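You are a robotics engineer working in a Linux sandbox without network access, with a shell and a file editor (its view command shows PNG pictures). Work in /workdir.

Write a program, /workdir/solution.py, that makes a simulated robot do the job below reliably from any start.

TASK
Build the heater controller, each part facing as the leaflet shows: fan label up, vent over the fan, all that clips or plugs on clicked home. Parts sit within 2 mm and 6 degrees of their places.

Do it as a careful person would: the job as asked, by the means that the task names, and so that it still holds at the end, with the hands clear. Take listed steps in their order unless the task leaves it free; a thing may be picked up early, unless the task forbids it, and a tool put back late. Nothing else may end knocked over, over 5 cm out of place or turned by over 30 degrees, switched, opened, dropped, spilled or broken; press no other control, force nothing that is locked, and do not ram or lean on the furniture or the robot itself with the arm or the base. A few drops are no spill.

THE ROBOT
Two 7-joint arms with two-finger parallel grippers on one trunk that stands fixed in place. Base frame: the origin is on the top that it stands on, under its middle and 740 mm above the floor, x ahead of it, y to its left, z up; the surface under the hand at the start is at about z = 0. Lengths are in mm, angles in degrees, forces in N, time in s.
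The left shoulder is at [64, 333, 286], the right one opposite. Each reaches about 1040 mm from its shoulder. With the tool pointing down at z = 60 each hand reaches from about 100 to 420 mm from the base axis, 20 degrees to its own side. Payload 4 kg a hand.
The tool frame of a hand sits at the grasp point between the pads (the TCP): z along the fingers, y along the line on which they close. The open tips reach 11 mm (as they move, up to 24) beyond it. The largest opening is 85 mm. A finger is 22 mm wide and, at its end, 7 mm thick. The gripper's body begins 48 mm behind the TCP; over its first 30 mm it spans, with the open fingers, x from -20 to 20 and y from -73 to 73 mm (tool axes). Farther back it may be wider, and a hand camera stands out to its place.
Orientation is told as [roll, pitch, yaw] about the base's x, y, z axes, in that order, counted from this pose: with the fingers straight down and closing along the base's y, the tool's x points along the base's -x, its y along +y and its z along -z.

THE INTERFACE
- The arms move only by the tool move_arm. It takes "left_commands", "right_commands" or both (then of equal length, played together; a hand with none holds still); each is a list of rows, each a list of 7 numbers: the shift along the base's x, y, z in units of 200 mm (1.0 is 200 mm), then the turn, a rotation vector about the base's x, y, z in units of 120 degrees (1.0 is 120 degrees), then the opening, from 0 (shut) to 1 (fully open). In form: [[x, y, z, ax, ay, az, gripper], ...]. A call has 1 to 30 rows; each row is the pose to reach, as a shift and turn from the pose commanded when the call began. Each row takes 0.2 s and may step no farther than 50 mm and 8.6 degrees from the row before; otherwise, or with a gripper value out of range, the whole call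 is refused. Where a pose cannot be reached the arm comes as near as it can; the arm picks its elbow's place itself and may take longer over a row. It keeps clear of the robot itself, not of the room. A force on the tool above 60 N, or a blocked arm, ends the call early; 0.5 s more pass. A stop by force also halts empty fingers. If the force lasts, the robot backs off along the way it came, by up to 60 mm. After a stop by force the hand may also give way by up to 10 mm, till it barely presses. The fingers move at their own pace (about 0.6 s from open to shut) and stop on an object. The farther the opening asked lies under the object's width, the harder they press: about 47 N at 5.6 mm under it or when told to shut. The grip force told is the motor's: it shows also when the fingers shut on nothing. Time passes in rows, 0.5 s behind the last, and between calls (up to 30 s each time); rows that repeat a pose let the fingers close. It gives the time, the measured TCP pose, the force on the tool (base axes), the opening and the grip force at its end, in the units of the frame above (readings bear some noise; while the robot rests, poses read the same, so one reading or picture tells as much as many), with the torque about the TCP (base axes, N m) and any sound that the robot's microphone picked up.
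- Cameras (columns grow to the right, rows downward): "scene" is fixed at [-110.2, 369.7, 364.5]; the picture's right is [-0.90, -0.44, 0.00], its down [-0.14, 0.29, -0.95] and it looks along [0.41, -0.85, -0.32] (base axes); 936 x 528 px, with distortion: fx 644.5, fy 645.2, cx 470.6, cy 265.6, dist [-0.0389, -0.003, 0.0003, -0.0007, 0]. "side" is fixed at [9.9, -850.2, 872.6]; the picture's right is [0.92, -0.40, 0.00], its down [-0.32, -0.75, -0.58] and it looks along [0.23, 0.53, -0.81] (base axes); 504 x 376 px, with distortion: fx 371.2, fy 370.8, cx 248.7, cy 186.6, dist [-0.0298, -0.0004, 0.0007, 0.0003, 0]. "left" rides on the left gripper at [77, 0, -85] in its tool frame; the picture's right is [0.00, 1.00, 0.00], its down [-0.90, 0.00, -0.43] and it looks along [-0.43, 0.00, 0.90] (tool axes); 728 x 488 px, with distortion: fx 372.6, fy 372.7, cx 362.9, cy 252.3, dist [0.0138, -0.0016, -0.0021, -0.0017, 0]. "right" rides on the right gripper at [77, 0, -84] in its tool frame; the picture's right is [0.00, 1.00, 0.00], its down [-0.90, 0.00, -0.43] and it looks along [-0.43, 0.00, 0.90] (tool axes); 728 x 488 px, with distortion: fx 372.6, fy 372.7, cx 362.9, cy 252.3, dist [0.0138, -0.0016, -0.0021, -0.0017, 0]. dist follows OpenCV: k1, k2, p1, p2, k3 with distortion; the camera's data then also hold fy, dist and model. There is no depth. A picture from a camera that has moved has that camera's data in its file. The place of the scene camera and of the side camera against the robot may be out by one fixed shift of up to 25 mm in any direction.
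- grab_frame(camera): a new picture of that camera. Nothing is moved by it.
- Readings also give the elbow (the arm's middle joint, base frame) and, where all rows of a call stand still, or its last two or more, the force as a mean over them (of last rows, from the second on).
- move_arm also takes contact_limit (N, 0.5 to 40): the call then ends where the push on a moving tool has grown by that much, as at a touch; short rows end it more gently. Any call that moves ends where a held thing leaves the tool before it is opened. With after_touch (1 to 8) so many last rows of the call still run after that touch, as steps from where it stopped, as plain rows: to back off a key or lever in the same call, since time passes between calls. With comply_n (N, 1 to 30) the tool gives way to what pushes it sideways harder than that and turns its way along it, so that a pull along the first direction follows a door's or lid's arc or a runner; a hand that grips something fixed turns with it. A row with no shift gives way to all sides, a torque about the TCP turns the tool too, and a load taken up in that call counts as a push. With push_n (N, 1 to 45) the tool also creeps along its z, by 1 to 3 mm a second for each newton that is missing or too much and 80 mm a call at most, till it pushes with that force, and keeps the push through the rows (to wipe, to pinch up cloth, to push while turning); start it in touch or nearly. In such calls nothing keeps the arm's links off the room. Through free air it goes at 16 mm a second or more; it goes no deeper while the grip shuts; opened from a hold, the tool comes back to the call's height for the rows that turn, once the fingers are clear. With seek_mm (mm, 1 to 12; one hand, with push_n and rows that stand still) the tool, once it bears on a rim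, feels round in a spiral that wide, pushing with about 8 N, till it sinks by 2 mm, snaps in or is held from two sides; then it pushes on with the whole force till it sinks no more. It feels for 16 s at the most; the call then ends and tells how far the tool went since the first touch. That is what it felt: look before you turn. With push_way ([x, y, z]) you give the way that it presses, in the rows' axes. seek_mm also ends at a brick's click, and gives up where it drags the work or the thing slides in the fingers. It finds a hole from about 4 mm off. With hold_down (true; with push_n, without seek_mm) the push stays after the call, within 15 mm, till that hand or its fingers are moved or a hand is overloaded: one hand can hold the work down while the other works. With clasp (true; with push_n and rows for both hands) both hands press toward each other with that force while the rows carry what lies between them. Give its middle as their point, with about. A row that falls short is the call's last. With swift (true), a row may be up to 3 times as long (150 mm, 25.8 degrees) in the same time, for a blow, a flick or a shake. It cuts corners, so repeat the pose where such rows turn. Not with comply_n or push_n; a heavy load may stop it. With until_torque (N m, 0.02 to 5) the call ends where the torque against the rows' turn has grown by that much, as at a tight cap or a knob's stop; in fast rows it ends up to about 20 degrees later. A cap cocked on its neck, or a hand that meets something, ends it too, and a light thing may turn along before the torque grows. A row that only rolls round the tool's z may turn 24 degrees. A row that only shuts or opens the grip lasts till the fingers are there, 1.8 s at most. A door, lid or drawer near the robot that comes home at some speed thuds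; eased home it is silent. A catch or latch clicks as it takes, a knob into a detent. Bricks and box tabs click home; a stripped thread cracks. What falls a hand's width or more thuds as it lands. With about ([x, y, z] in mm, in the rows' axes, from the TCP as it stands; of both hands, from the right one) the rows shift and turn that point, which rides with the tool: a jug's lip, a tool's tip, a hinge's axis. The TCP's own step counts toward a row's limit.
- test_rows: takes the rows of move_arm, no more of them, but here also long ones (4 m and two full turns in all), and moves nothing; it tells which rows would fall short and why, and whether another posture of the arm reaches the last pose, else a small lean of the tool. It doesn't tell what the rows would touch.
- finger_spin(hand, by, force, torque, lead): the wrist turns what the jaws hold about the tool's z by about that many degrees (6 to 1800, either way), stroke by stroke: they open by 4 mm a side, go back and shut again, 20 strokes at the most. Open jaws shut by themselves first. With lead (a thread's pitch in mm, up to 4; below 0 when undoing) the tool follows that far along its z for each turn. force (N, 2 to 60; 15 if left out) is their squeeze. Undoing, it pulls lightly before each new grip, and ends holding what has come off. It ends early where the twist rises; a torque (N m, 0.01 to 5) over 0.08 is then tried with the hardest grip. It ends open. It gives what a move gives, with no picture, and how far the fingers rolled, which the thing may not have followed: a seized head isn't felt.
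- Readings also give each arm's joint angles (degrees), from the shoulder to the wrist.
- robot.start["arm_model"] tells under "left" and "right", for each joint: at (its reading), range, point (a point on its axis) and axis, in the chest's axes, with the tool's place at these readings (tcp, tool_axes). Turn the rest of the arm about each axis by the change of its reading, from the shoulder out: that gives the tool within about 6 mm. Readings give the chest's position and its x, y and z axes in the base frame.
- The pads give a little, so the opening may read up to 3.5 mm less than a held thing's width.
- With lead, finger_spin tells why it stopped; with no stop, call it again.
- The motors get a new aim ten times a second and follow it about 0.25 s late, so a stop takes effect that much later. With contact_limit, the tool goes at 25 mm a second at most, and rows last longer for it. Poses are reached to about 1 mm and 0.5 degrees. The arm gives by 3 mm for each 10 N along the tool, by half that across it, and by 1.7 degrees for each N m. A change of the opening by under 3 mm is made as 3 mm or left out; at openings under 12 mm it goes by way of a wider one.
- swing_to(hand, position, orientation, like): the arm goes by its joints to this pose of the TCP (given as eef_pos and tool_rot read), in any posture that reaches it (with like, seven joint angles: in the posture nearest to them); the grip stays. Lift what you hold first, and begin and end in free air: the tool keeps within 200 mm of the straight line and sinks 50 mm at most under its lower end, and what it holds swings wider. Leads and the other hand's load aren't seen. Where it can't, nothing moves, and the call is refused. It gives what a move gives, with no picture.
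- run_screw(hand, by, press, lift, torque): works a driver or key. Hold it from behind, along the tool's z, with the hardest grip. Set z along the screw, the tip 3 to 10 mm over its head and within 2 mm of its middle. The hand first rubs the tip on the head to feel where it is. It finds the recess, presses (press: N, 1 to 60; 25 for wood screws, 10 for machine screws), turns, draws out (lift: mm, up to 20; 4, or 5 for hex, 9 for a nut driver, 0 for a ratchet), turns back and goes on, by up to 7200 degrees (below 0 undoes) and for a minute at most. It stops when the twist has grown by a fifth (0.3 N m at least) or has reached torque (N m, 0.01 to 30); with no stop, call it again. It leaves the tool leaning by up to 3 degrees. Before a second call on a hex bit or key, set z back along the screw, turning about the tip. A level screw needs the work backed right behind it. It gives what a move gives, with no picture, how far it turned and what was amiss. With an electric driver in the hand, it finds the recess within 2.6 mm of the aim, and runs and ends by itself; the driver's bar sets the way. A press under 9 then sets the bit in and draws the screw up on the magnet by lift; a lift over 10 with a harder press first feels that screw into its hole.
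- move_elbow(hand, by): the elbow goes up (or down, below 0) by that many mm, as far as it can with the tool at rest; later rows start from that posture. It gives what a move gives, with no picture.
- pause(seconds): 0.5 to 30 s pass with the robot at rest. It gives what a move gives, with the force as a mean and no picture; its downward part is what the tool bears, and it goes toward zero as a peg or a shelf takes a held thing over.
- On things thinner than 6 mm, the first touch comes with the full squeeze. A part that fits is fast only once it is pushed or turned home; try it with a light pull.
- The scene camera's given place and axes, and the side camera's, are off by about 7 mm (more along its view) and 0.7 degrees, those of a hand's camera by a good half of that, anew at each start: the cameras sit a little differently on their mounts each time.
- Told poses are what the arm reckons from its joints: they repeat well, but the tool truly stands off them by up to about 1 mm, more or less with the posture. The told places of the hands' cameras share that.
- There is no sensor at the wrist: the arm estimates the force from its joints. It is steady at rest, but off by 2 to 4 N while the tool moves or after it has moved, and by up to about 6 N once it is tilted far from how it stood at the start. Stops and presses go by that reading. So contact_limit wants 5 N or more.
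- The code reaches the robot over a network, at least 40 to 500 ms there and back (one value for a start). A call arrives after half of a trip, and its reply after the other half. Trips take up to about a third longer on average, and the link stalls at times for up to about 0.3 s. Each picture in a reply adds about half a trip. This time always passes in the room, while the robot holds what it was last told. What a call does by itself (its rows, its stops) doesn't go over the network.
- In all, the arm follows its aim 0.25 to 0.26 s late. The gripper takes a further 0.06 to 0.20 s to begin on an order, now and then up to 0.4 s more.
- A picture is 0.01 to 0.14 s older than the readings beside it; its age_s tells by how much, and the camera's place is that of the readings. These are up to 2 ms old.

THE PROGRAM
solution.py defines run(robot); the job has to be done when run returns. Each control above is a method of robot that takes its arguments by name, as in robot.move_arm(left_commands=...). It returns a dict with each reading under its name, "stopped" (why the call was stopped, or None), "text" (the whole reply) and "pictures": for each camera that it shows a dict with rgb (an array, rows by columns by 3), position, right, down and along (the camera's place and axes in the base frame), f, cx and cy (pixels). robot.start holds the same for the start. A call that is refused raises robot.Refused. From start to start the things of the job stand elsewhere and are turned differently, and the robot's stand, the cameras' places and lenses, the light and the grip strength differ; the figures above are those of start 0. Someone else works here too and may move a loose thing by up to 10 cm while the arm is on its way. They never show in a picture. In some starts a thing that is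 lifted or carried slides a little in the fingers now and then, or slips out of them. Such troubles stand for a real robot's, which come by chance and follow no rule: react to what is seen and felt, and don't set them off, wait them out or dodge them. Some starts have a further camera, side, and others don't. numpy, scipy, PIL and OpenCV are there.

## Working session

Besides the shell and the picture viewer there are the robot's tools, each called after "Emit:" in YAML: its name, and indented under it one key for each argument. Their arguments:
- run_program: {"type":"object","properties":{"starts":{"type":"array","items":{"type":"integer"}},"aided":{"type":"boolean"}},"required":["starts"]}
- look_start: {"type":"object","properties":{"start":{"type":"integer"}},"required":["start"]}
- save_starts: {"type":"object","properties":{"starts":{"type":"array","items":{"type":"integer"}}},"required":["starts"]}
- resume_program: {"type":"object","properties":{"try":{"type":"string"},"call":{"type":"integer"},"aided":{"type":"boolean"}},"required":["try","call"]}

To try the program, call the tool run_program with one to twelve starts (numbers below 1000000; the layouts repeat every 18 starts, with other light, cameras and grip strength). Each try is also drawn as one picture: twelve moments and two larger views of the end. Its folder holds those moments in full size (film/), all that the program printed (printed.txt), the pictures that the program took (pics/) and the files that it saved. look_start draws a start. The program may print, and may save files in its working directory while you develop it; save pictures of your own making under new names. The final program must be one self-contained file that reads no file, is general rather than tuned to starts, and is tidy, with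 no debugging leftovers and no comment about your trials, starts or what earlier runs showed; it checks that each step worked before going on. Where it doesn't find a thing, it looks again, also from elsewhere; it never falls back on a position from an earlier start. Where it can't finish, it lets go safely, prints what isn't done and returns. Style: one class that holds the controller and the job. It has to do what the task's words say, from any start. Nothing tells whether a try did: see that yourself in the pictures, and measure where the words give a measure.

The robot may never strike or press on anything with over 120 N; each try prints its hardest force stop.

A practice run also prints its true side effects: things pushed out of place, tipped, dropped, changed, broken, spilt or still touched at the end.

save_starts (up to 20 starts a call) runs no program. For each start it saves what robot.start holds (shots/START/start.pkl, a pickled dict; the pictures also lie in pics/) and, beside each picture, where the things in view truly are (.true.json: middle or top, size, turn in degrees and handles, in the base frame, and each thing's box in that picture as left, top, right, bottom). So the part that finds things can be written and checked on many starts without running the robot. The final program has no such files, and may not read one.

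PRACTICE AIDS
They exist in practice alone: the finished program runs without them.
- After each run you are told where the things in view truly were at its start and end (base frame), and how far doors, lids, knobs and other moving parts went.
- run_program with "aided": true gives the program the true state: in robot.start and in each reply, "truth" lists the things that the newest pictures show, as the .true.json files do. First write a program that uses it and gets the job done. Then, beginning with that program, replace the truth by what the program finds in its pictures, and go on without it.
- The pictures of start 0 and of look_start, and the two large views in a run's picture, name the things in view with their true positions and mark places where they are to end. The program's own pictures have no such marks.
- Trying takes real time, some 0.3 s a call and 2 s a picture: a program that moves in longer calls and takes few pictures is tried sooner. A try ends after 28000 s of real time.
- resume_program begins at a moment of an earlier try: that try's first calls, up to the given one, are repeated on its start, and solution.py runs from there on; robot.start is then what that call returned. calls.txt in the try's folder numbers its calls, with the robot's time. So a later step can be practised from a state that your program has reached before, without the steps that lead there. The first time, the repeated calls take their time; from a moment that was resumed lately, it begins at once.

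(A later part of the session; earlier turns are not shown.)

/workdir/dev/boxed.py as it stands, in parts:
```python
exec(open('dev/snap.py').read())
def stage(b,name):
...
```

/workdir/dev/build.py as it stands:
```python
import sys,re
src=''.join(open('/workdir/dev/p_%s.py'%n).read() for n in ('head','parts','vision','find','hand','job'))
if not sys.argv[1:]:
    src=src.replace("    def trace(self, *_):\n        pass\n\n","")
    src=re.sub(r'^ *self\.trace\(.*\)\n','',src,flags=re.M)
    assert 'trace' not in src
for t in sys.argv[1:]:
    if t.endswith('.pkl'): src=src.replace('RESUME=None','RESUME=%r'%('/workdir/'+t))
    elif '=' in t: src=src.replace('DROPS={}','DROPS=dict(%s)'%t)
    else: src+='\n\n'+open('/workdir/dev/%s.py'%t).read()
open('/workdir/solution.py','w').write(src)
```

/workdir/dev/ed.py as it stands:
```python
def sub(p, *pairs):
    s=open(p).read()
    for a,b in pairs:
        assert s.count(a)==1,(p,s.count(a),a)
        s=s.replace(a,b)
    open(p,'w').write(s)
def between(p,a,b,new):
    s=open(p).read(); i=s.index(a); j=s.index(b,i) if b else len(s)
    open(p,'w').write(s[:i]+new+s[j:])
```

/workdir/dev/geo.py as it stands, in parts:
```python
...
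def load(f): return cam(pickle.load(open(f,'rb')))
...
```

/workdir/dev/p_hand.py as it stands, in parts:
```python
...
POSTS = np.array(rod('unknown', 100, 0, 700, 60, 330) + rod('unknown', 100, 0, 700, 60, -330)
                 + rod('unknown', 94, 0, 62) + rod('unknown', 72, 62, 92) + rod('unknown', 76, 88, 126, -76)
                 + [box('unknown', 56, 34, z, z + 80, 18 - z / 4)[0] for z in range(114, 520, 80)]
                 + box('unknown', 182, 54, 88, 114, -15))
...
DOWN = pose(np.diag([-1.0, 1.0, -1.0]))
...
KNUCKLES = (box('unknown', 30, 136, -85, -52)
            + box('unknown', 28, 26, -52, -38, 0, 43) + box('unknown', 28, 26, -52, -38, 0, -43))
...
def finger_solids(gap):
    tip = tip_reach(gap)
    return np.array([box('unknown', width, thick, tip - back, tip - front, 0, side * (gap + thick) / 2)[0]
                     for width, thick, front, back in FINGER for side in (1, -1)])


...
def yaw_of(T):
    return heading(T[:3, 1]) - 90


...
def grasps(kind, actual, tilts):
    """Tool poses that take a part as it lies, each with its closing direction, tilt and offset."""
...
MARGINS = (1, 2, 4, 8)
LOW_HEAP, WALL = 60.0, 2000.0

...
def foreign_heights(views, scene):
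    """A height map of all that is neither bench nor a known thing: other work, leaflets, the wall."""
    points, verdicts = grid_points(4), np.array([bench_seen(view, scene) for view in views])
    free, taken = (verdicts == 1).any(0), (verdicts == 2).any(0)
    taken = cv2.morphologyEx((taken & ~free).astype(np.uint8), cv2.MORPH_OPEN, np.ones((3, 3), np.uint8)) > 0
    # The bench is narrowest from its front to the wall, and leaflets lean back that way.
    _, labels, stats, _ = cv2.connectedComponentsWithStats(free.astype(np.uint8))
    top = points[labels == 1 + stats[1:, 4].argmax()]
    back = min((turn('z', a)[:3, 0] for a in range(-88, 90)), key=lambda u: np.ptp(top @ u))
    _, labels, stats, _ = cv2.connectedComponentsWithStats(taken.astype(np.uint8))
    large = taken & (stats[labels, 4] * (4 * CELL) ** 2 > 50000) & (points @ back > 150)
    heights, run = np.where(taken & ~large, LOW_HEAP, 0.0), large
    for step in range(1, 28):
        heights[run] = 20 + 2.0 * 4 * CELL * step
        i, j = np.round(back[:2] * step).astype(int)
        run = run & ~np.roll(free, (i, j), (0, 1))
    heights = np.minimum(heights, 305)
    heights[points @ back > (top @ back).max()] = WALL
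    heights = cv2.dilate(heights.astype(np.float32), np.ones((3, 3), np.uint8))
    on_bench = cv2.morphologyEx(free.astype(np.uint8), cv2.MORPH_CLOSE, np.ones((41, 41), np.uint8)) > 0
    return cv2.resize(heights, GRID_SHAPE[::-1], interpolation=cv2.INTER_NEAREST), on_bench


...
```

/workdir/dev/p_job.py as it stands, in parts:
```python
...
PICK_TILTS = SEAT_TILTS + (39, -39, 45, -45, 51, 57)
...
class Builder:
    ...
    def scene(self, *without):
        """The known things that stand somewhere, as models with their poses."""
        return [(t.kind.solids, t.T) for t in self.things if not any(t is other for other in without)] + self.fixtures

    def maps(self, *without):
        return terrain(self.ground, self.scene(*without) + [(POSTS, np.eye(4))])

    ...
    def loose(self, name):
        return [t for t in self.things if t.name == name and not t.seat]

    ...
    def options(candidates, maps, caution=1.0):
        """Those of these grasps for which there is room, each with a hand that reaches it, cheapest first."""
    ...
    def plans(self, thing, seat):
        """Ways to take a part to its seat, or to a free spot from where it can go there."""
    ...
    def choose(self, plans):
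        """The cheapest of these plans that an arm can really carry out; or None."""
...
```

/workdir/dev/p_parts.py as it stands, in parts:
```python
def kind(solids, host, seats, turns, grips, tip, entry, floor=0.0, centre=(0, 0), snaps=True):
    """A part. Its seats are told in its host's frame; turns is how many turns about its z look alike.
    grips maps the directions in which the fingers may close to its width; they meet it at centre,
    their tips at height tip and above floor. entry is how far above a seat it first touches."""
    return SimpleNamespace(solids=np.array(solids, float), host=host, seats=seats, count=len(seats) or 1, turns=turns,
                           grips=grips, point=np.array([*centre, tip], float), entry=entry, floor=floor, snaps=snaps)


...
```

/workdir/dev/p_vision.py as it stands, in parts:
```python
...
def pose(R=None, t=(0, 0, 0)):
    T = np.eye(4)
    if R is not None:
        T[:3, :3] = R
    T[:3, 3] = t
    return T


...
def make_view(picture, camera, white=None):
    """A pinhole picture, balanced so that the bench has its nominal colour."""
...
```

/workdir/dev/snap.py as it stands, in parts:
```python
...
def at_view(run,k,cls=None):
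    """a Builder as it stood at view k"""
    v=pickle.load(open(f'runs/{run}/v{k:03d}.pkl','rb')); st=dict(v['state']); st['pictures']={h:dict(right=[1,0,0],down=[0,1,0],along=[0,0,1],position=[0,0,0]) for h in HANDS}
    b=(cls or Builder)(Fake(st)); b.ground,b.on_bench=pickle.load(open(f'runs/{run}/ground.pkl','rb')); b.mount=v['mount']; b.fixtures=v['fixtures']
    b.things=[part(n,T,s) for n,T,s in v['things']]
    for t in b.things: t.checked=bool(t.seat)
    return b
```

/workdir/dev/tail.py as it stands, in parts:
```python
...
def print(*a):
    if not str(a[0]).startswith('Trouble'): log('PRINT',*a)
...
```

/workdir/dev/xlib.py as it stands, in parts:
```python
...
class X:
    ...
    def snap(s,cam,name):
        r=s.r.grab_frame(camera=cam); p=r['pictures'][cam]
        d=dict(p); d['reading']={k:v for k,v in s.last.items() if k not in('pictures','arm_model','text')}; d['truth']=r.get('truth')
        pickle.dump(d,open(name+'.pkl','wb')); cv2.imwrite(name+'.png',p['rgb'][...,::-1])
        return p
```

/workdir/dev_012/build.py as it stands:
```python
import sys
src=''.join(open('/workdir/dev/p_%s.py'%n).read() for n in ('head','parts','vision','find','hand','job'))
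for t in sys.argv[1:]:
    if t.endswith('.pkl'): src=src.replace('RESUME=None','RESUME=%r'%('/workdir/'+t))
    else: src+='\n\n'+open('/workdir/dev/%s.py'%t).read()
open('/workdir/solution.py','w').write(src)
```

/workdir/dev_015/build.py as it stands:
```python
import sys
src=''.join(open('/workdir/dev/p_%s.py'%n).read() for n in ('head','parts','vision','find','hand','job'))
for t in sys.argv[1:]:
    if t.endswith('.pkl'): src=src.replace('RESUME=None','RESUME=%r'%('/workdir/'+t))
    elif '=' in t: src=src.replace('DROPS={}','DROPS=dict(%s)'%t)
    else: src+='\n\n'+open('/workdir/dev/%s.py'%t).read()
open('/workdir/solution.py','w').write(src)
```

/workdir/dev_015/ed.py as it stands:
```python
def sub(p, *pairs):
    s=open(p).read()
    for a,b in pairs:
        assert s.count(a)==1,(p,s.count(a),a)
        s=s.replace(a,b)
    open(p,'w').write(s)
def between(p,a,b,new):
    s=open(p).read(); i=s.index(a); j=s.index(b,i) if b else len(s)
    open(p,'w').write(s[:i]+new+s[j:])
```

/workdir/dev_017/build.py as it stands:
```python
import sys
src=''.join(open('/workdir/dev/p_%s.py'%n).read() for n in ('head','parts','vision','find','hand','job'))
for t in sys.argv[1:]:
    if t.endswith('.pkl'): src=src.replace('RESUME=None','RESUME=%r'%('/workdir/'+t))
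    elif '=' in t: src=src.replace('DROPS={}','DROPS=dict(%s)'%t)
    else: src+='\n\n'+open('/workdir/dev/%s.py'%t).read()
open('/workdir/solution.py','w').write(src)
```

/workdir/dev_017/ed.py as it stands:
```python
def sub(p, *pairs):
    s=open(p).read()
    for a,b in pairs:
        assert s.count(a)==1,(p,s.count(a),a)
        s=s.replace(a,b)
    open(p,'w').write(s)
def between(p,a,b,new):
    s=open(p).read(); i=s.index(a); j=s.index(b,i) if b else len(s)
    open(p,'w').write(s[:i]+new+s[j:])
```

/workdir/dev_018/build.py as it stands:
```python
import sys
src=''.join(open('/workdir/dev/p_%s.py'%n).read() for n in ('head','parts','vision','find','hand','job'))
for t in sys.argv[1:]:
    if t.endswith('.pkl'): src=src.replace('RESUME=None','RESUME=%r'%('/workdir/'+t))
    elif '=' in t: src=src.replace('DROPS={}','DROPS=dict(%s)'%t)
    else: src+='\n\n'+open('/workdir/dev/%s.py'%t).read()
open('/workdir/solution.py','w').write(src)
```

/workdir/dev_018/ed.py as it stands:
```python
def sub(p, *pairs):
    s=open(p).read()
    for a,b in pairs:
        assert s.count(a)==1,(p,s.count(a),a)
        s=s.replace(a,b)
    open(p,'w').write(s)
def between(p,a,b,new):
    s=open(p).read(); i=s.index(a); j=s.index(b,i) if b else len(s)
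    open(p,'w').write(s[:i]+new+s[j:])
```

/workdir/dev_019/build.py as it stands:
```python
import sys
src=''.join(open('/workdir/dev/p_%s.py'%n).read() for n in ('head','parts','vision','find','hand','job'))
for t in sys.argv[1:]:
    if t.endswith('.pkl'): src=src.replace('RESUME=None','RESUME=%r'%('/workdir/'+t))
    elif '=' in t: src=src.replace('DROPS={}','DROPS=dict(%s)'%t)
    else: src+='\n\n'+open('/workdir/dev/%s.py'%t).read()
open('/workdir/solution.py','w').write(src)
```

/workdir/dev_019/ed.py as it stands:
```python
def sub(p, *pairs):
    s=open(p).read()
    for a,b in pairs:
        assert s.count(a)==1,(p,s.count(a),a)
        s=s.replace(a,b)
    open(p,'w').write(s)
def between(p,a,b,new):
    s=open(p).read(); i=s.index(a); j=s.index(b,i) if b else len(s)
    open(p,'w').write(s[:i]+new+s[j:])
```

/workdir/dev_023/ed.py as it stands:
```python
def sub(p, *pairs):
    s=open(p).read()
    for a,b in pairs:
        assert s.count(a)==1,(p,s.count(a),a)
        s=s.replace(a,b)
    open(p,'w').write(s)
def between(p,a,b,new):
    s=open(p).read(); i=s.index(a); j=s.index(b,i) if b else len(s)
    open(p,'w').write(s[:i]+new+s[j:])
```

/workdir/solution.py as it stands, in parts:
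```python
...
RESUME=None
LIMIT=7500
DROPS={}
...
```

View /tmp/a.png

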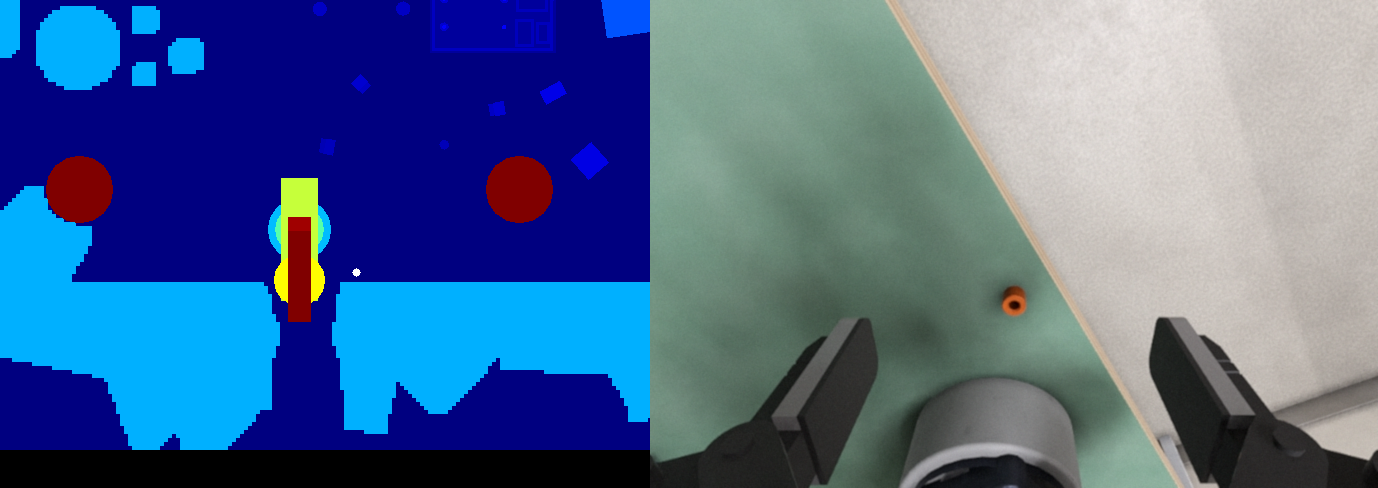

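```bash
cd /workdir && python3 - <<'E'
exec(open('dev/ed.py').read())
sub('dev/p_hand.py',("""    _, labels, stats, _ = cv2.connectedComponentsWithStats(taken.astype(np.uint8))
    large =""","""    taken &= points @ back > (top @ back).min() + BENCH_EDGE
    _, labels, stats, _ = cv2.connectedComponentsWithStats(taken.astype(np.uint8))
    large ="""),("LOW_HEAP, WALL = 60.0, 2000.0","LOW_HEAP, WALL, BENCH_EDGE = 60.0, 2000.0, 25.0"),
("    # The bench is narrowest from its front to the wall, and leaflets lean back that way.","    # The bench is narrowest from its open front to the wall, and leaflets lean back that way."))
E
cat >> dev/snap.py <<'E'
def load_view(run,k,mount=None):
    v=pickle.load(open(f'runs/{run}/v{k:03d}.pkl','rb')); p=dict(v['pic']); p['rgb']=cv2.imdecode(p['rgb'],1); h=v['hand']; st=v['state']
    tool=pose(Rotation.from_euler('xyz',st[h+'_tool_rot'],degrees=True).as_matrix(),st[h+'_eef_pos'])@DOWN
    view=make_view(p,tool@(mount or v['mount'])[h],v['white']); view.hand,view.tool,view.gap=h,tool,st[h+'_finger_gap']
    view.blind=[(POSTS,np.eye(4)),(np.r_[finger_solids(view.gap),KNUCKLES],tool)]; return view
def resurvey(run):
    b=at_view(run,13); return foreign_heights([load_view(run,k,b.mount) for k in range(1,13)],b.scene())
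E
cat > /tmp/p2.py <<'E'
exec(open('dev/snap.py').read())
ims=[]
for r in sorted(glob.glob('runs/030_start*')):
    r=r[5:]; g,ob=resurvey(r); pickle.dump((g,ob),open(f'/tmp/g_{r}.pkl','wb'))
    im=cv2.applyColorMap((np.clip(g,0,320)/320*255).astype(np.uint8),cv2.COLORMAP_JET); im[(g==0)&ob.repeat(4,0).repeat(4,1)]=(90,140,90)
    ims.append(cv2.resize(im[::-1,::-1],(460,241),interpolation=cv2.INTER_AREA))
cv2.imwrite('/tmp/a.png',np.vstack([np.hstack(ims[k:k+3]) for k in range(0,12,3)]))
b=at_view('030_start202',32); b.ground,b.on_bench=pickle.load(open('/tmp/g_030_start202.pkl','rb')); th=b.loose('spacer')[0]; maps=b.maps(th)
os_=b.options(grasps(th.kind,th.T,PICK_TILTS),maps); print(len(os_))
for o in os_[:8]+[o for o in os_ if o.hand=='right'][:8]: print(o.hand,o.direction,o.tilt,o.offset,round(o.cost,1),o.P[:3,3],round(yaw_of(o.P)))
r=b.choose(b.plans(th,th.kind.seats[3])); print(r and (r.take.hand,r.take.tilt,r.take.direction,r.direct))
E
time python3 /tmp/p2.py
```

```text
63
left 270 -18 0 0.5 [-60.  -92.2  28.1] -240
left 270 -25 0 0.7 [-61.3 -89.9  28.3] -240
left 255 -25 0 0.9 [-62.5 -90.4  28.3] -255
left 255 -18 0 1.0 [-61.8 -92.9  28.1] -255
left 285 -32 0 1.2 [-58.2 -91.2  28. ] -225
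left 255 -12 0 1.2 [-62.5 -90.5  27.6] -255
left 90 25 0 1.2 [-61.3 -89.9  28.3] -60
left 105 32 0 1.2 [-58.2 -91.2  28. ] -45
right 240 -6 0 9.0 [-63.8 -88.2  27.9] -270
right 195 -12 0 9.2 [-67.4 -89.2  27.6] 45
right 210 -6 0 9.5 [-65.1 -87.9  27.9] 60
right 210 -12 0 9.6 [-66.3 -90.1  27.6] 60
right 195 -18 0 10.0 [-69.1 -91.   28.1] 45
right 15 18 0 10.0 [-69.1 -91.   28.1] -135
('left', -18, 270, True)
real	0m5.698s
user	0m6.266s
sys	0m0.314s
```

View /tmp/a.png

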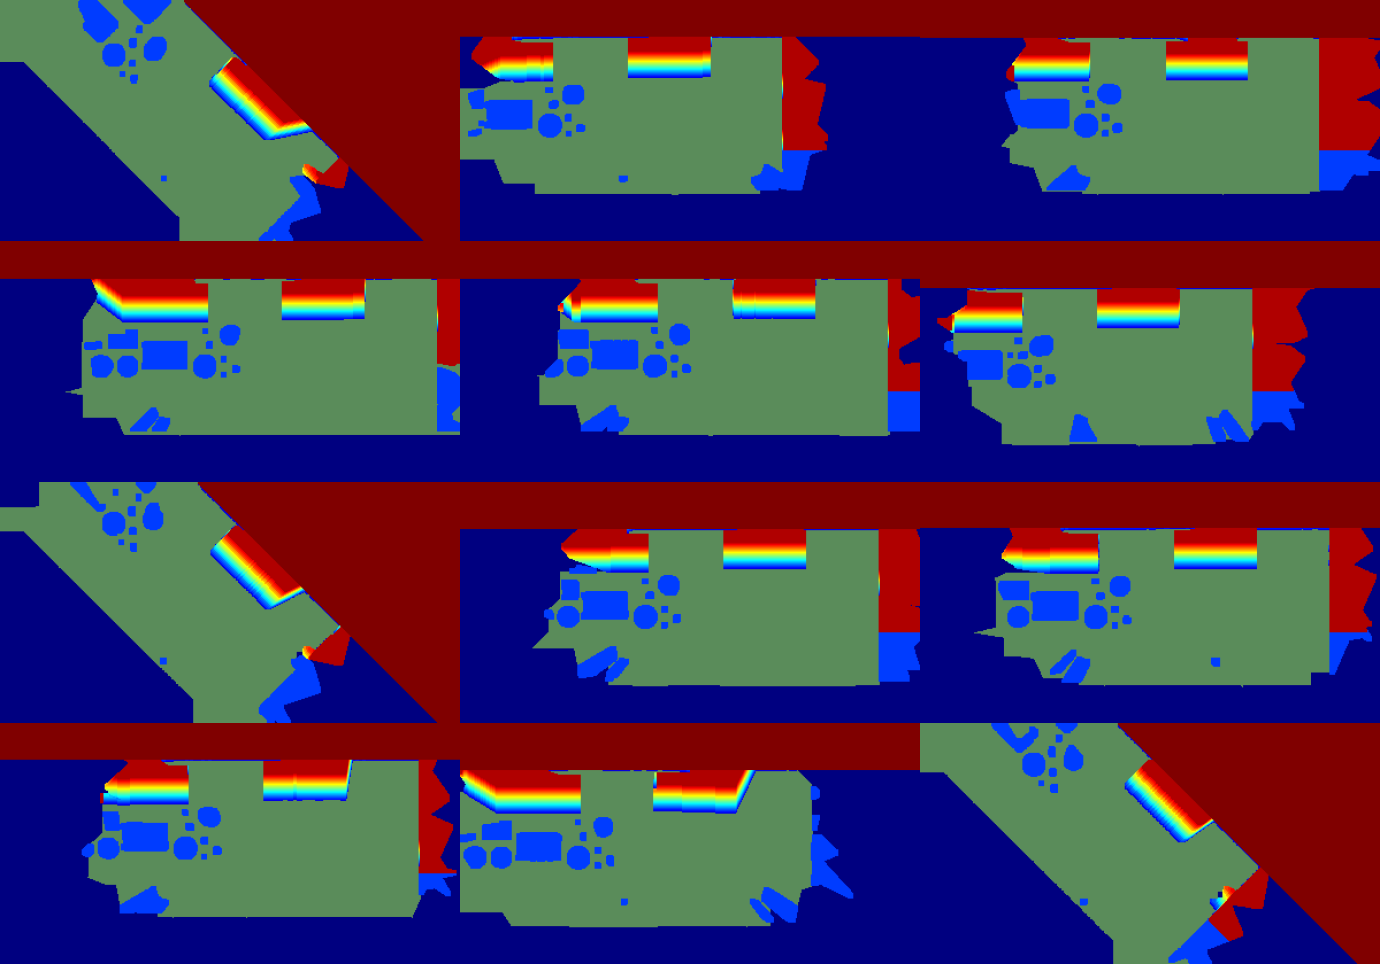

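```bash
cd /workdir && grep -n "BENCH_EDGE" dev/p_hand.py && cp /tmp/g_030_start202.pkl runs/030_start202/ground.pkl && ls runs/030_start202/s0*.pkl && python3 dev/build.py tail runs/030_start202/s0142.pkl && sed -i 's/^LIMIT=7500/LIMIT=420/' solution.py
```

```text
261:LOW_HEAP, WALL, BENCH_EDGE = 60.0, 2000.0, 25.0
292:    taken &= points @ back > (top @ back).min() + BENCH_EDGE
runs/030_start202/s0038.pkl
runs/030_start202/s0075.pkl
runs/030_start202/s0107.pkl
runs/030_start202/s0142.pkl
```

Emit:
resume_program:
  try: "030_start202"
  call: 142

```text
start 202: the program ran to its end; ended at 456 s after 182 calls; force stops 0; side effects: ctl clip is still touched; picture: runs/031_start202/film.png
truly, at the start (base frame, mm): controller base middle [325.0, -290.0, 13.0], turned -90.0 degrees; controller board middle [409.0, -103.0, 17.0], turned -96.0 degrees; cooling fan middle [102.0, -437.0, 10.0], turned -139.0 degrees; power module middle [205.0, -382.0, 11.0], turned -151.0 degrees; humidity sensor middle [158.0, -604.0, 12.0], turned 48.0 degrees; board spacer middle [272.0, -148.0, 5.0], turned -145.0 degrees; board spacer middle [392.0, -10.0, 5.0], turned 122.0 degrees; board spacer middle [10.0, -82.0, 5.0], turned 51.0 degrees; board spacer middle [429.0, -19.0, 5.0], turned 151.0 degrees; board clip middle [353.0, 13.0, 6.0], turned -111.0 degrees; board clip middle [126.0, -218.0, 6.0], turned 142.0 degrees; board clip middle [514.0, -4.0, 6.0], turned -70.0 degrees; board clip middle [550.0, 20.0, 6.0], turned -87.0 degrees; relay middle [216.0, -93.0, 8.0], turned -134.0 degrees; relay middle [180.0, -297.0, 8.0], turned 100.0 degrees; radio module middle [473.0, -107.0, 9.0], turned 8.0 degrees
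truly, at the end (base frame, mm): controller base middle [324.0, -290.0, 13.0], turned -90.0 degrees; controller board middle [324.0, -263.0, 19.0], turned -89.0 degrees; cooling fan middle [102.0, -437.0, 10.0], turned -139.0 degrees; power module middle [205.0, -382.0, 11.0], turned -151.0 degrees; humidity sensor middle [158.0, -604.0, 12.0], turned 48.0 degrees; board spacer middle [303.0, -218.0, 10.0], turned -145.0 degrees; board spacer middle [345.0, -217.0, 10.0], turned 108.0 degrees; board spacer middle [303.0, -308.0, 10.0], turned 161.0 degrees; board spacer middle [345.0, -307.0, 10.0], turned 121.0 degrees; board clip middle [345.0, -217.0, 23.0], turned -126.0 degrees; board clip middle [126.0, -218.0, 6.0], turned 142.0 degrees; board clip middle [303.0, -217.0, 23.0], turned -100.0 degrees; board clip middle [550.0, 20.0, 6.0], turned -87.0 degrees; relay middle [216.0, -93.0, 8.0], turned -134.0 degrees; relay middle [180.0, -297.0, 8.0], turned 100.0 degrees; radio module middle [473.0, -107.0, 9.0], turned 8.0 degrees
```

```bash
cd /workdir && head -36 runs/031_start202/log.txt | cut -c1-190; grep -n -A12 "== knob" runs/030_start207/log.txt | head -20 | cut -c1-200
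```

```text
== spacer #1 t=204.6 real=143
 PLAN #5 spacer left dir=195 tilt=-6 cost=2.8 direct spin -120 [ 10. -80.  28.] -> [ 304. -305.   34.]
   elbow left t=224.1 [85.0, 37.3, -14.9, 104.7, 9.1, 45.0, -29.2]
  v1 refit spacer s=0.00 d [0. 0. 0.] 0.0 z 0.05
  v1 NOTICED spacer 0.52 [-67. -88.   6.] up [1. 0. 0.]
   elbow left t=233.9 [97.0, 37.3, -15.9, 100.5, 14.0, 44.0, -0.2]
   test_rows: left hand would fall short: row 12 (row 12: the arm would meet the robot's body; short by 7.0 mm and 3.0 degrees; another posture of the arm reaches the last pose)
   test_rows: left hand would fall short: row 14 (row 14: the arm would meet the robot's body; short by 9.0 mm and 3.0 degrees; another posture of the arm reaches the last pose)
   test_rows: left hand would fall short: row 15 (row 15: the arm would meet the robot's body; short by 17.0 mm and 7.0 degrees; another posture of the arm reaches the last pose)
   test_rows: left hand would fall short: row 16, 17, 18 (row 16: the arm would meet the robot's body; short by 17.0 mm and 7.0 degrees; another posture of the arm reaches the last pose)
   test_rows: left hand would fall short: row 16, 17, 18, 19, 20, 21 (row 16: the arm would meet the robot's body; short by 9.0 mm and 3.0 degrees; another posture of the arm reaches the las
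   test_rows: left hand would fall short: row 12 (row 12: the arm would meet the robot's body; short by 7.0 mm and 3.0 degrees; another posture of the arm reaches the last pose)
   elbow left t=247.6 [-71.2, 25.8, 28.4, 90.4, -13.0, 67.4, 24.2]
  v3 INSPECT spacer 0.68 views 2 [-64. -85.   0.] up [0. 0. 1.] was [1. 0. 0.]
 PLAN #31 spacer left dir=120 tilt=-18 cost=4.7 direct spin -60 [-61. -92.  28.] -> [ 308. -300.   34.]
   elbow left t=273.4 [91.7, 45.0, -12.5, 90.1, -1.4, 60.3, -34.7]
  v4 refit spacer s=0.67 d [-0.24 -0.24  0.  ] 0.0 z 0.05
  v5 held spacer slide=-0.7 q=0.49 gap 11.9
  v5 refit assembly s=0.63 d [-0.98 -0.6  -0.87] 0.04 z -0.14
  push [-0.39  0.03] 18.6:1 16.0:0 9.0:-0 0.3:-2 -0.1:1 -0.1:4 -0.1:7(-1,4) -0.1:9(-1,4) | left [-0.39 -0.47 -0.11] [0. 1. 0.] 
  v6 refit assembly s=0.72 d [-0.33 -0.51  0.05] -0.01 z -0.09
  v6 seated spacer q=0.73 a=0.81 [0.36 0.12 0.  ] 0.0
== board #64 t=305.6 real=239
 PLAN #65 board left dir=270 tilt=0 cost=0.1 direct spin 0 [ 416. -112.   40.] -> [ 323. -274.   42.]
  v7 refit board s=0.60 d [-9.25 -2.19  0.  ] 1.16 z 13.05
 PLAN #71 board left dir=270 tilt=0 cost=0.1 direct spin 0 [ 407. -115.   40.] -> [ 323. -274.   42.]
  v8 refit board s=0.63 d [0.15 0.45 0.  ] -0.05 z 13.05
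  v9 held board slide=0.4 q=0.50 gap 33.3
  v9 refit assembly s=0.65 d [ 0.06  0.13 -0.44] 0.0 z -0.53
  push [0.24 0.27] 8.2:-0 6.2:0 3.6:1 0.7:3 0.7:6 0.6:10 | left [ 0.34 -0.43  0.68] [ 0. -1.  2.] 
  v10 refit assembly s=0.65 d [ 0.05  0.22 -0.19] -0.12 z -0.72
  v10 seated board q=0.68 a=0.83 [ 0.16 -0.33  0.  ] 0.3
== clip #99 t=342.8 real=291
 PLAN #100 clip left dir=150 tilt=0 cost=0.6 direct spin 75 [354.  14.  29.] -> [ 345. -218.   45.]
  v11 refit clip s=0.71 d [-2.41 -2.78  0.  ] 0.0 z 0.05
  v12 held clip slide=-0.1 q=0.37 gap 12.9
208:== knob #823 t=1083.7 real=1695
209- PLAN #824 knob right dir=330 tilt=-12 cost=2.5 direct spin 15 [279. -51.  28.] -> [ 256. -381.   77.]
210-  v78 refit knob s=0.79 d [-0.67 -1.07  0.  ] 0.0 z 0.05
211-  TROUBLE the fingers did not close on it
212-  v79 NOTICED knob 0.88 [214. -26.   0.] up [0. 0. 1.]
213-   elbow right t=1114.1 [51.5, 27.3, -21.1, 121.5, 16.5, 34.0, 55.7]
214-  v82 INSPECT knob 0.75 views 3 [213. -27.   0.] up [0. 0. 1.] was [0. 0. 1.]
215- PLAN #856 knob right dir=150 tilt=-12 cost=2.5 direct spin 195 [216. -22.  28.] -> [ 256. -381.   77.]
216-  v83 refit knob s=0.79 d [0.26 0.41 0.  ] 0.0 z 0.05
217-  v84 held knob slide=-1.0 q=0.48 gap 20.0
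218-  v84 refit assembly s=0.73 d [-0.12 -0.34  0.01] 0.01 z 0.06
219-  v84 refit hood s=0.59 d [0.03 0.06 0.  ] -0.03 z 5.06
220-  push [ 0.56 -0.11] 8.2:0 6.3:0 4.1:0 1.3:10 0.3:14<snap> | left [ 0.66 -0.21  0.39] [ 1. -1.  1.] 
--
223:== knob #886 t=1164.8 real=1786
224- PLAN #887 knob right dir=210 tilt=0 cost=0.6 direct spin 105 [ 249. -598.   28.] -> [ 262. -504.   78.]
225-   elbow right t=1170.2 [-34.5, 27.7, 27.1, 127.7, -25.2, 29.7, 21.4]
226-  v86 refit knob s=0.84 d [ 0.13 -1.06  0.  ] 0.0 z 0.05
227-  v87 held knob slide=-0.0 q=0.42 gap 20.0
228-  v87 refit assembly s=0.73 d [ 0.36 -0.06 -0.08] -0.09 z 0.1
```

```bash
cd /workdir && cat dev/mc.py
```

```text
import sys,copy,glob,io,contextlib
src=open('dev/dry.py').read(); exec(src[:src.index("import os\nif os.environ.get('DBG')")])
SEED=int(sys.argv[1]); N=int(sys.argv[2]); rng=np.random.default_rng(SEED)
class MC(Dry):
    def survey(s):
        s.ground,s.on_bench=pickle.load(open(s.dir+'/ground.pkl','rb'))
        d=pickle.load(open(sorted(glob.glob(s.dir+'/s0*.pkl'))[0],'rb'))
        for h in HANDS:
            T=s.tool(h); out=T[:3,3]-SHOULDERS[h]; T=pose(T[:3,:3],round_shoulder(h,np.clip(np.hypot(*out[:2]),370,430),heading(out),370))
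            s.follow(h,line(s.tool(h),T)); s.follow(h,line(T,stance(T[:3,3],heading(wrist_of(h,T)[0])+300)))
        s.things=[part(t.name,t.T) for t in d['things']]
    make_room=Builder.make_room
    def untwist(s,h): pass
    def inspect(s,t): t.doubtful=False; return True
    def park(s,h): Builder.park(s,h)
    def trace(s,w,*a):
        if w=='TROUBLE': s.log.append('T:'+str(a[0])[:24])
        if w=='plan': p=a[0]; s.log.append(f"{p.thing.name[:3]}:{p.take.hand[0]}{p.take.tilt or ''}{'' if p.direct else '>%d'%p.roll}")
    def fit(s,name,seat):
        for _ in range(N):
            c=copy.copy(s); c.robot=copy.deepcopy(s.robot); c.things=[copy.copy(t) for t in s.things]
            for k in('grip','parked','fixtures','last_seen','refuted'): setattr(c,k,copy.copy(getattr(s,k)))
            L=c.loose(name); th=L[rng.integers(len(L))]; maps=terrain(c.ground,c.scene(th)+[(POSTS[:4],np.eye(4))])
            for _ in range(200):
                T=nudged(th.T,np.r_[turn('z',rng.uniform(0,360))[:2,0]*rng.uniform(30,100),0,0,0,rng.uniform(-40,40)])
                if name=='board': T=shift(z=-T[2,3])@T
                pts=apply(T,part_points(name)); i,j=cells(pts)
                if (maps[3][i,j]<1).all() and c.on_bench[i//4,j//4].all(): break
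            else: continue
            th.T=T
            if name=='board': c.last_seen['board']=T[:3,3]
            rest=[t for t in L if t is not th]
            c.loose=lambda n,c=c,rest=rest: [t for t in Builder.loose(c,n) if not any(t is r for r in rest)]
            c.log=[]; MC.count+=1
            try:
                Builder.fit(c,name,seat)
                if len(c.log)>4 or any('T:' in l or l[:3]!=name[:3] for l in c.log): print('  hard',s.dir[5:],name,T[:3,3].round(),' '.join(c.log),flush=True)
            except RuntimeError as e:
                print('  FAIL',s.dir[5:],name,T[:3,3].round(),round(heading(T[:3,2] if name in LYING else T[:3,0])),' '.join(c.log)[:200],flush=True)
                pickle.dump((s.dir,name,seat,[(t.name,t.T,t.seat) for t in s.things],T),open(f'/tmp/mcfail_{SEED}_{MC.count}.pkl','wb'))
        s.log=[]; Builder.fit(s,name,seat)
MC.count=0
dirs={}
for d in sorted(glob.glob('runs/019_*'))+sorted(glob.glob('runs/023_*')): dirs[int(d.split('start')[1])%18]=d
for l in map(int,sys.argv[3:]):
    if l not in dirs: print('no world',l); continue
    t=time.time(); b=MC(Fake(pickle.load(open(f'shots/{l}/start.pkl','rb')))); b.dir=dirs[l]
    try: b.build()
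    except RuntimeError as e: print('BASE FAIL',l,e,b.log)
    print('layout',l,'samples',MC.count,'real',round(time.time()-t),flush=True)
```

```bash
cd /workdir && python3 - <<'E'
exec(open('dev/ed.py').read())
sub('dev/mc.py',("s.ground,s.on_bench=pickle.load(open(s.dir+'/ground.pkl','rb'))","s.ground,s.on_bench=resurvey(s.dir[5:])"),
("SEED=int(sys.argv[1])","exec(open('dev/snap.py').read().split('\\n',2)[2])\nSEED=int(sys.argv[1])"),
("sorted(glob.glob('runs/019_*'))+sorted(glob.glob('runs/023_*'))","[d for r in ('023','025','028','030') for d in sorted(glob.glob(f'runs/{r}_*'))]"),
("rng.uniform(30,100)","rng.uniform(50,100)"),("(maps[3][i,j]<1).all()","(maps[2][i,j]<1).all()"))
E
ls shots | tr '\n' ' '; (OMP_NUM_THREADS=1 timeout 3000 python3 dev/mc.py 71 4 0 1 2 3 4 5 6 7 8 > /tmp/m1.txt 2>&1 & OMP_NUM_THREADS=1 timeout 3000 python3 dev/mc.py 72 4 9 10 11 12 13 14 15 16 17 > /tmp/m2.txt 2>&1; wait); grep -v hard /tmp/m1.txt /tmp/m2.txt | cut -c1-220
```

```text
0 1 10 11 12 13 14 15 16 17 2 3 4 5 6 7 8 9 
Still running in the background as job /tmp/bash_jobs.1000/1d69be90bcdd (pid 5241).
```

```bash
cd /workdir && grep -hv hard /tmp/m1.txt /tmp/m2.txt | cut -c1-200; grep -c hard /tmp/m1.txt /tmp/m2.txt
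```

```text
layout 0 samples 80 real 148
Trouble with the relay: there is no way to take it there.
Trouble with the relay: there is no way to take it there.
Trouble with the relay: there is no way to take it there.
Trouble with the relay: there is no way to take it there.
Trouble with the relay: there is no way to take it there.
  FAIL 023_start55 relay [ 664. -168.    8.] -114 T:there is no way to take  T:there is no way to take  T:there is no way to take  T:there is no way to take  T:there is no way to take 
Trouble with the relay: there is no way to take it there.
Trouble with the relay: there is no way to take it there.
Trouble with the relay: there is no way to take it there.
Trouble with the relay: there is no way to take it there.
Trouble with the relay: there is no way to take it there.
  FAIL 023_start55 relay [ 675. -144.    8.] -127 T:there is no way to take  T:there is no way to take  T:there is no way to take  T:there is no way to take  T:there is no way to take 
layout 1 samples 160 real 79
layout 2 samples 240 real 258
layout 3 samples 320 real 109
layout 4 samples 400 real 77
layout 5 samples 480 real 56
Trouble with the spacer: there is no way to take it there.
Trouble with the spacer: there is no way to take it there.
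Trouble with the spacer: there is no way to take it there.
Trouble with the spacer: there is no way to take it there.
Trouble with the spacer: there is no way to take it there.
  FAIL 030_start204 spacer [   2. -354.    0.] -37 T:there is no way to take  T:there is no way to take  T:there is no way to take  T:there is no way to take  T:there is no way to take 
layout 6 samples 560 real 73
layout 7 samples 640 real 113
layout 8 samples 720 real 59
layout 9 samples 80 real 76
layout 10 samples 160 real 88
layout 11 samples 240 real 54
layout 12 samples 320 real 58
layout 13 samples 400 real 76
layout 14 samples 480 real 55
layout 15 samples 560 real 73
layout 16 samples 640 real 153
Trouble with the clip: there is no way to take it there.
Trouble with the clip: there is no way to take it there.
Trouble with the clip: there is no way to take it there.
Trouble with the clip: there is no way to take it there.
Trouble with the clip: there is no way to take it there.
  FAIL 030_start215 clip [656. 110.   0.] 29 T:there is no way to take  T:there is no way to take  T:there is no way to take  T:there is no way to take  T:there is no way to take 
layout 17 samples 720 real 62
/tmp/m1.txt:0
/tmp/m2.txt:0
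```

```bash
cd /workdir && python3 dev/build.py && python3 -m py_compile solution.py && wc -l solution.py && awk 'length>120' solution.py | wc -l && grep -nE "open\(|pickle|trace|truth|import |^class |\bstart ?[0-9]|\brun [0-9]" solution.py; grep -n "#" solution.py | grep -v -- "----" | cut -c1-150; cp solution.py final_032.py
```

```text
2018 solution.py
0
6:from contextlib import suppress
7:from functools import lru_cache
8:from itertools import islice, product
9:from types import SimpleNamespace
11:import cv2
12:import numpy as np
13:from scipy.spatial.distance import cdist
14:from scipy.spatial.transform import Rotation
1213:class Builder:
18:# Materials: the colour of a face that looks up and of one that does not, with the bench balanced.
89:# The parts in the leaflet's order. The base's x points to the fan, its y away from the front.
141:# The board is handed over on a rest, and the relays and the plug on their sides.
144:# Wide parts stay face up wherever they land.
146:# These only rest in their pockets till the hood is on.
855:# The arms' posts, and between them the trunk: its foot, a pole that leans back, and last the plate that overhangs.
862:# A finger's pieces: width, thickness, and the distances of both ends from the tip.
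955:    # An upper arm that passes the vertical may come out of it twisted round.
992:    # Longer ways lead over the height of any part, for one may have been moved.
1045:            # A leaning finger slides along its end, and then rises, till its low corner is clear.
1136:    # The bench is narrowest from its open front to the wall, and leaflets lean back that way.
1200:# Where an idle hand may wait: how far out from its shoulder, and how high.
1202:# Stretched farther from its shoulder, an arm gives up before it presses firmly.
1204:# An elbow stays this far from the wall, and may wander this far in a row.
1207:# Where to aim, along and across the fingers, when a part does not go in at once.
1209:# Forces: a part rests in its seat; it is stuck on the rim; the fingers still hold it; the firmest press.
1441:        # Close neighbours are told apart only once the cameras are known, so this is done twice.
1817:                # It went in as the load came off, and the work now hangs from it.
1925:        # A part that has fallen onto the work goes first, before others hem it in.
1930:            # The hood will hide the base and all that is on it from the camera.
```

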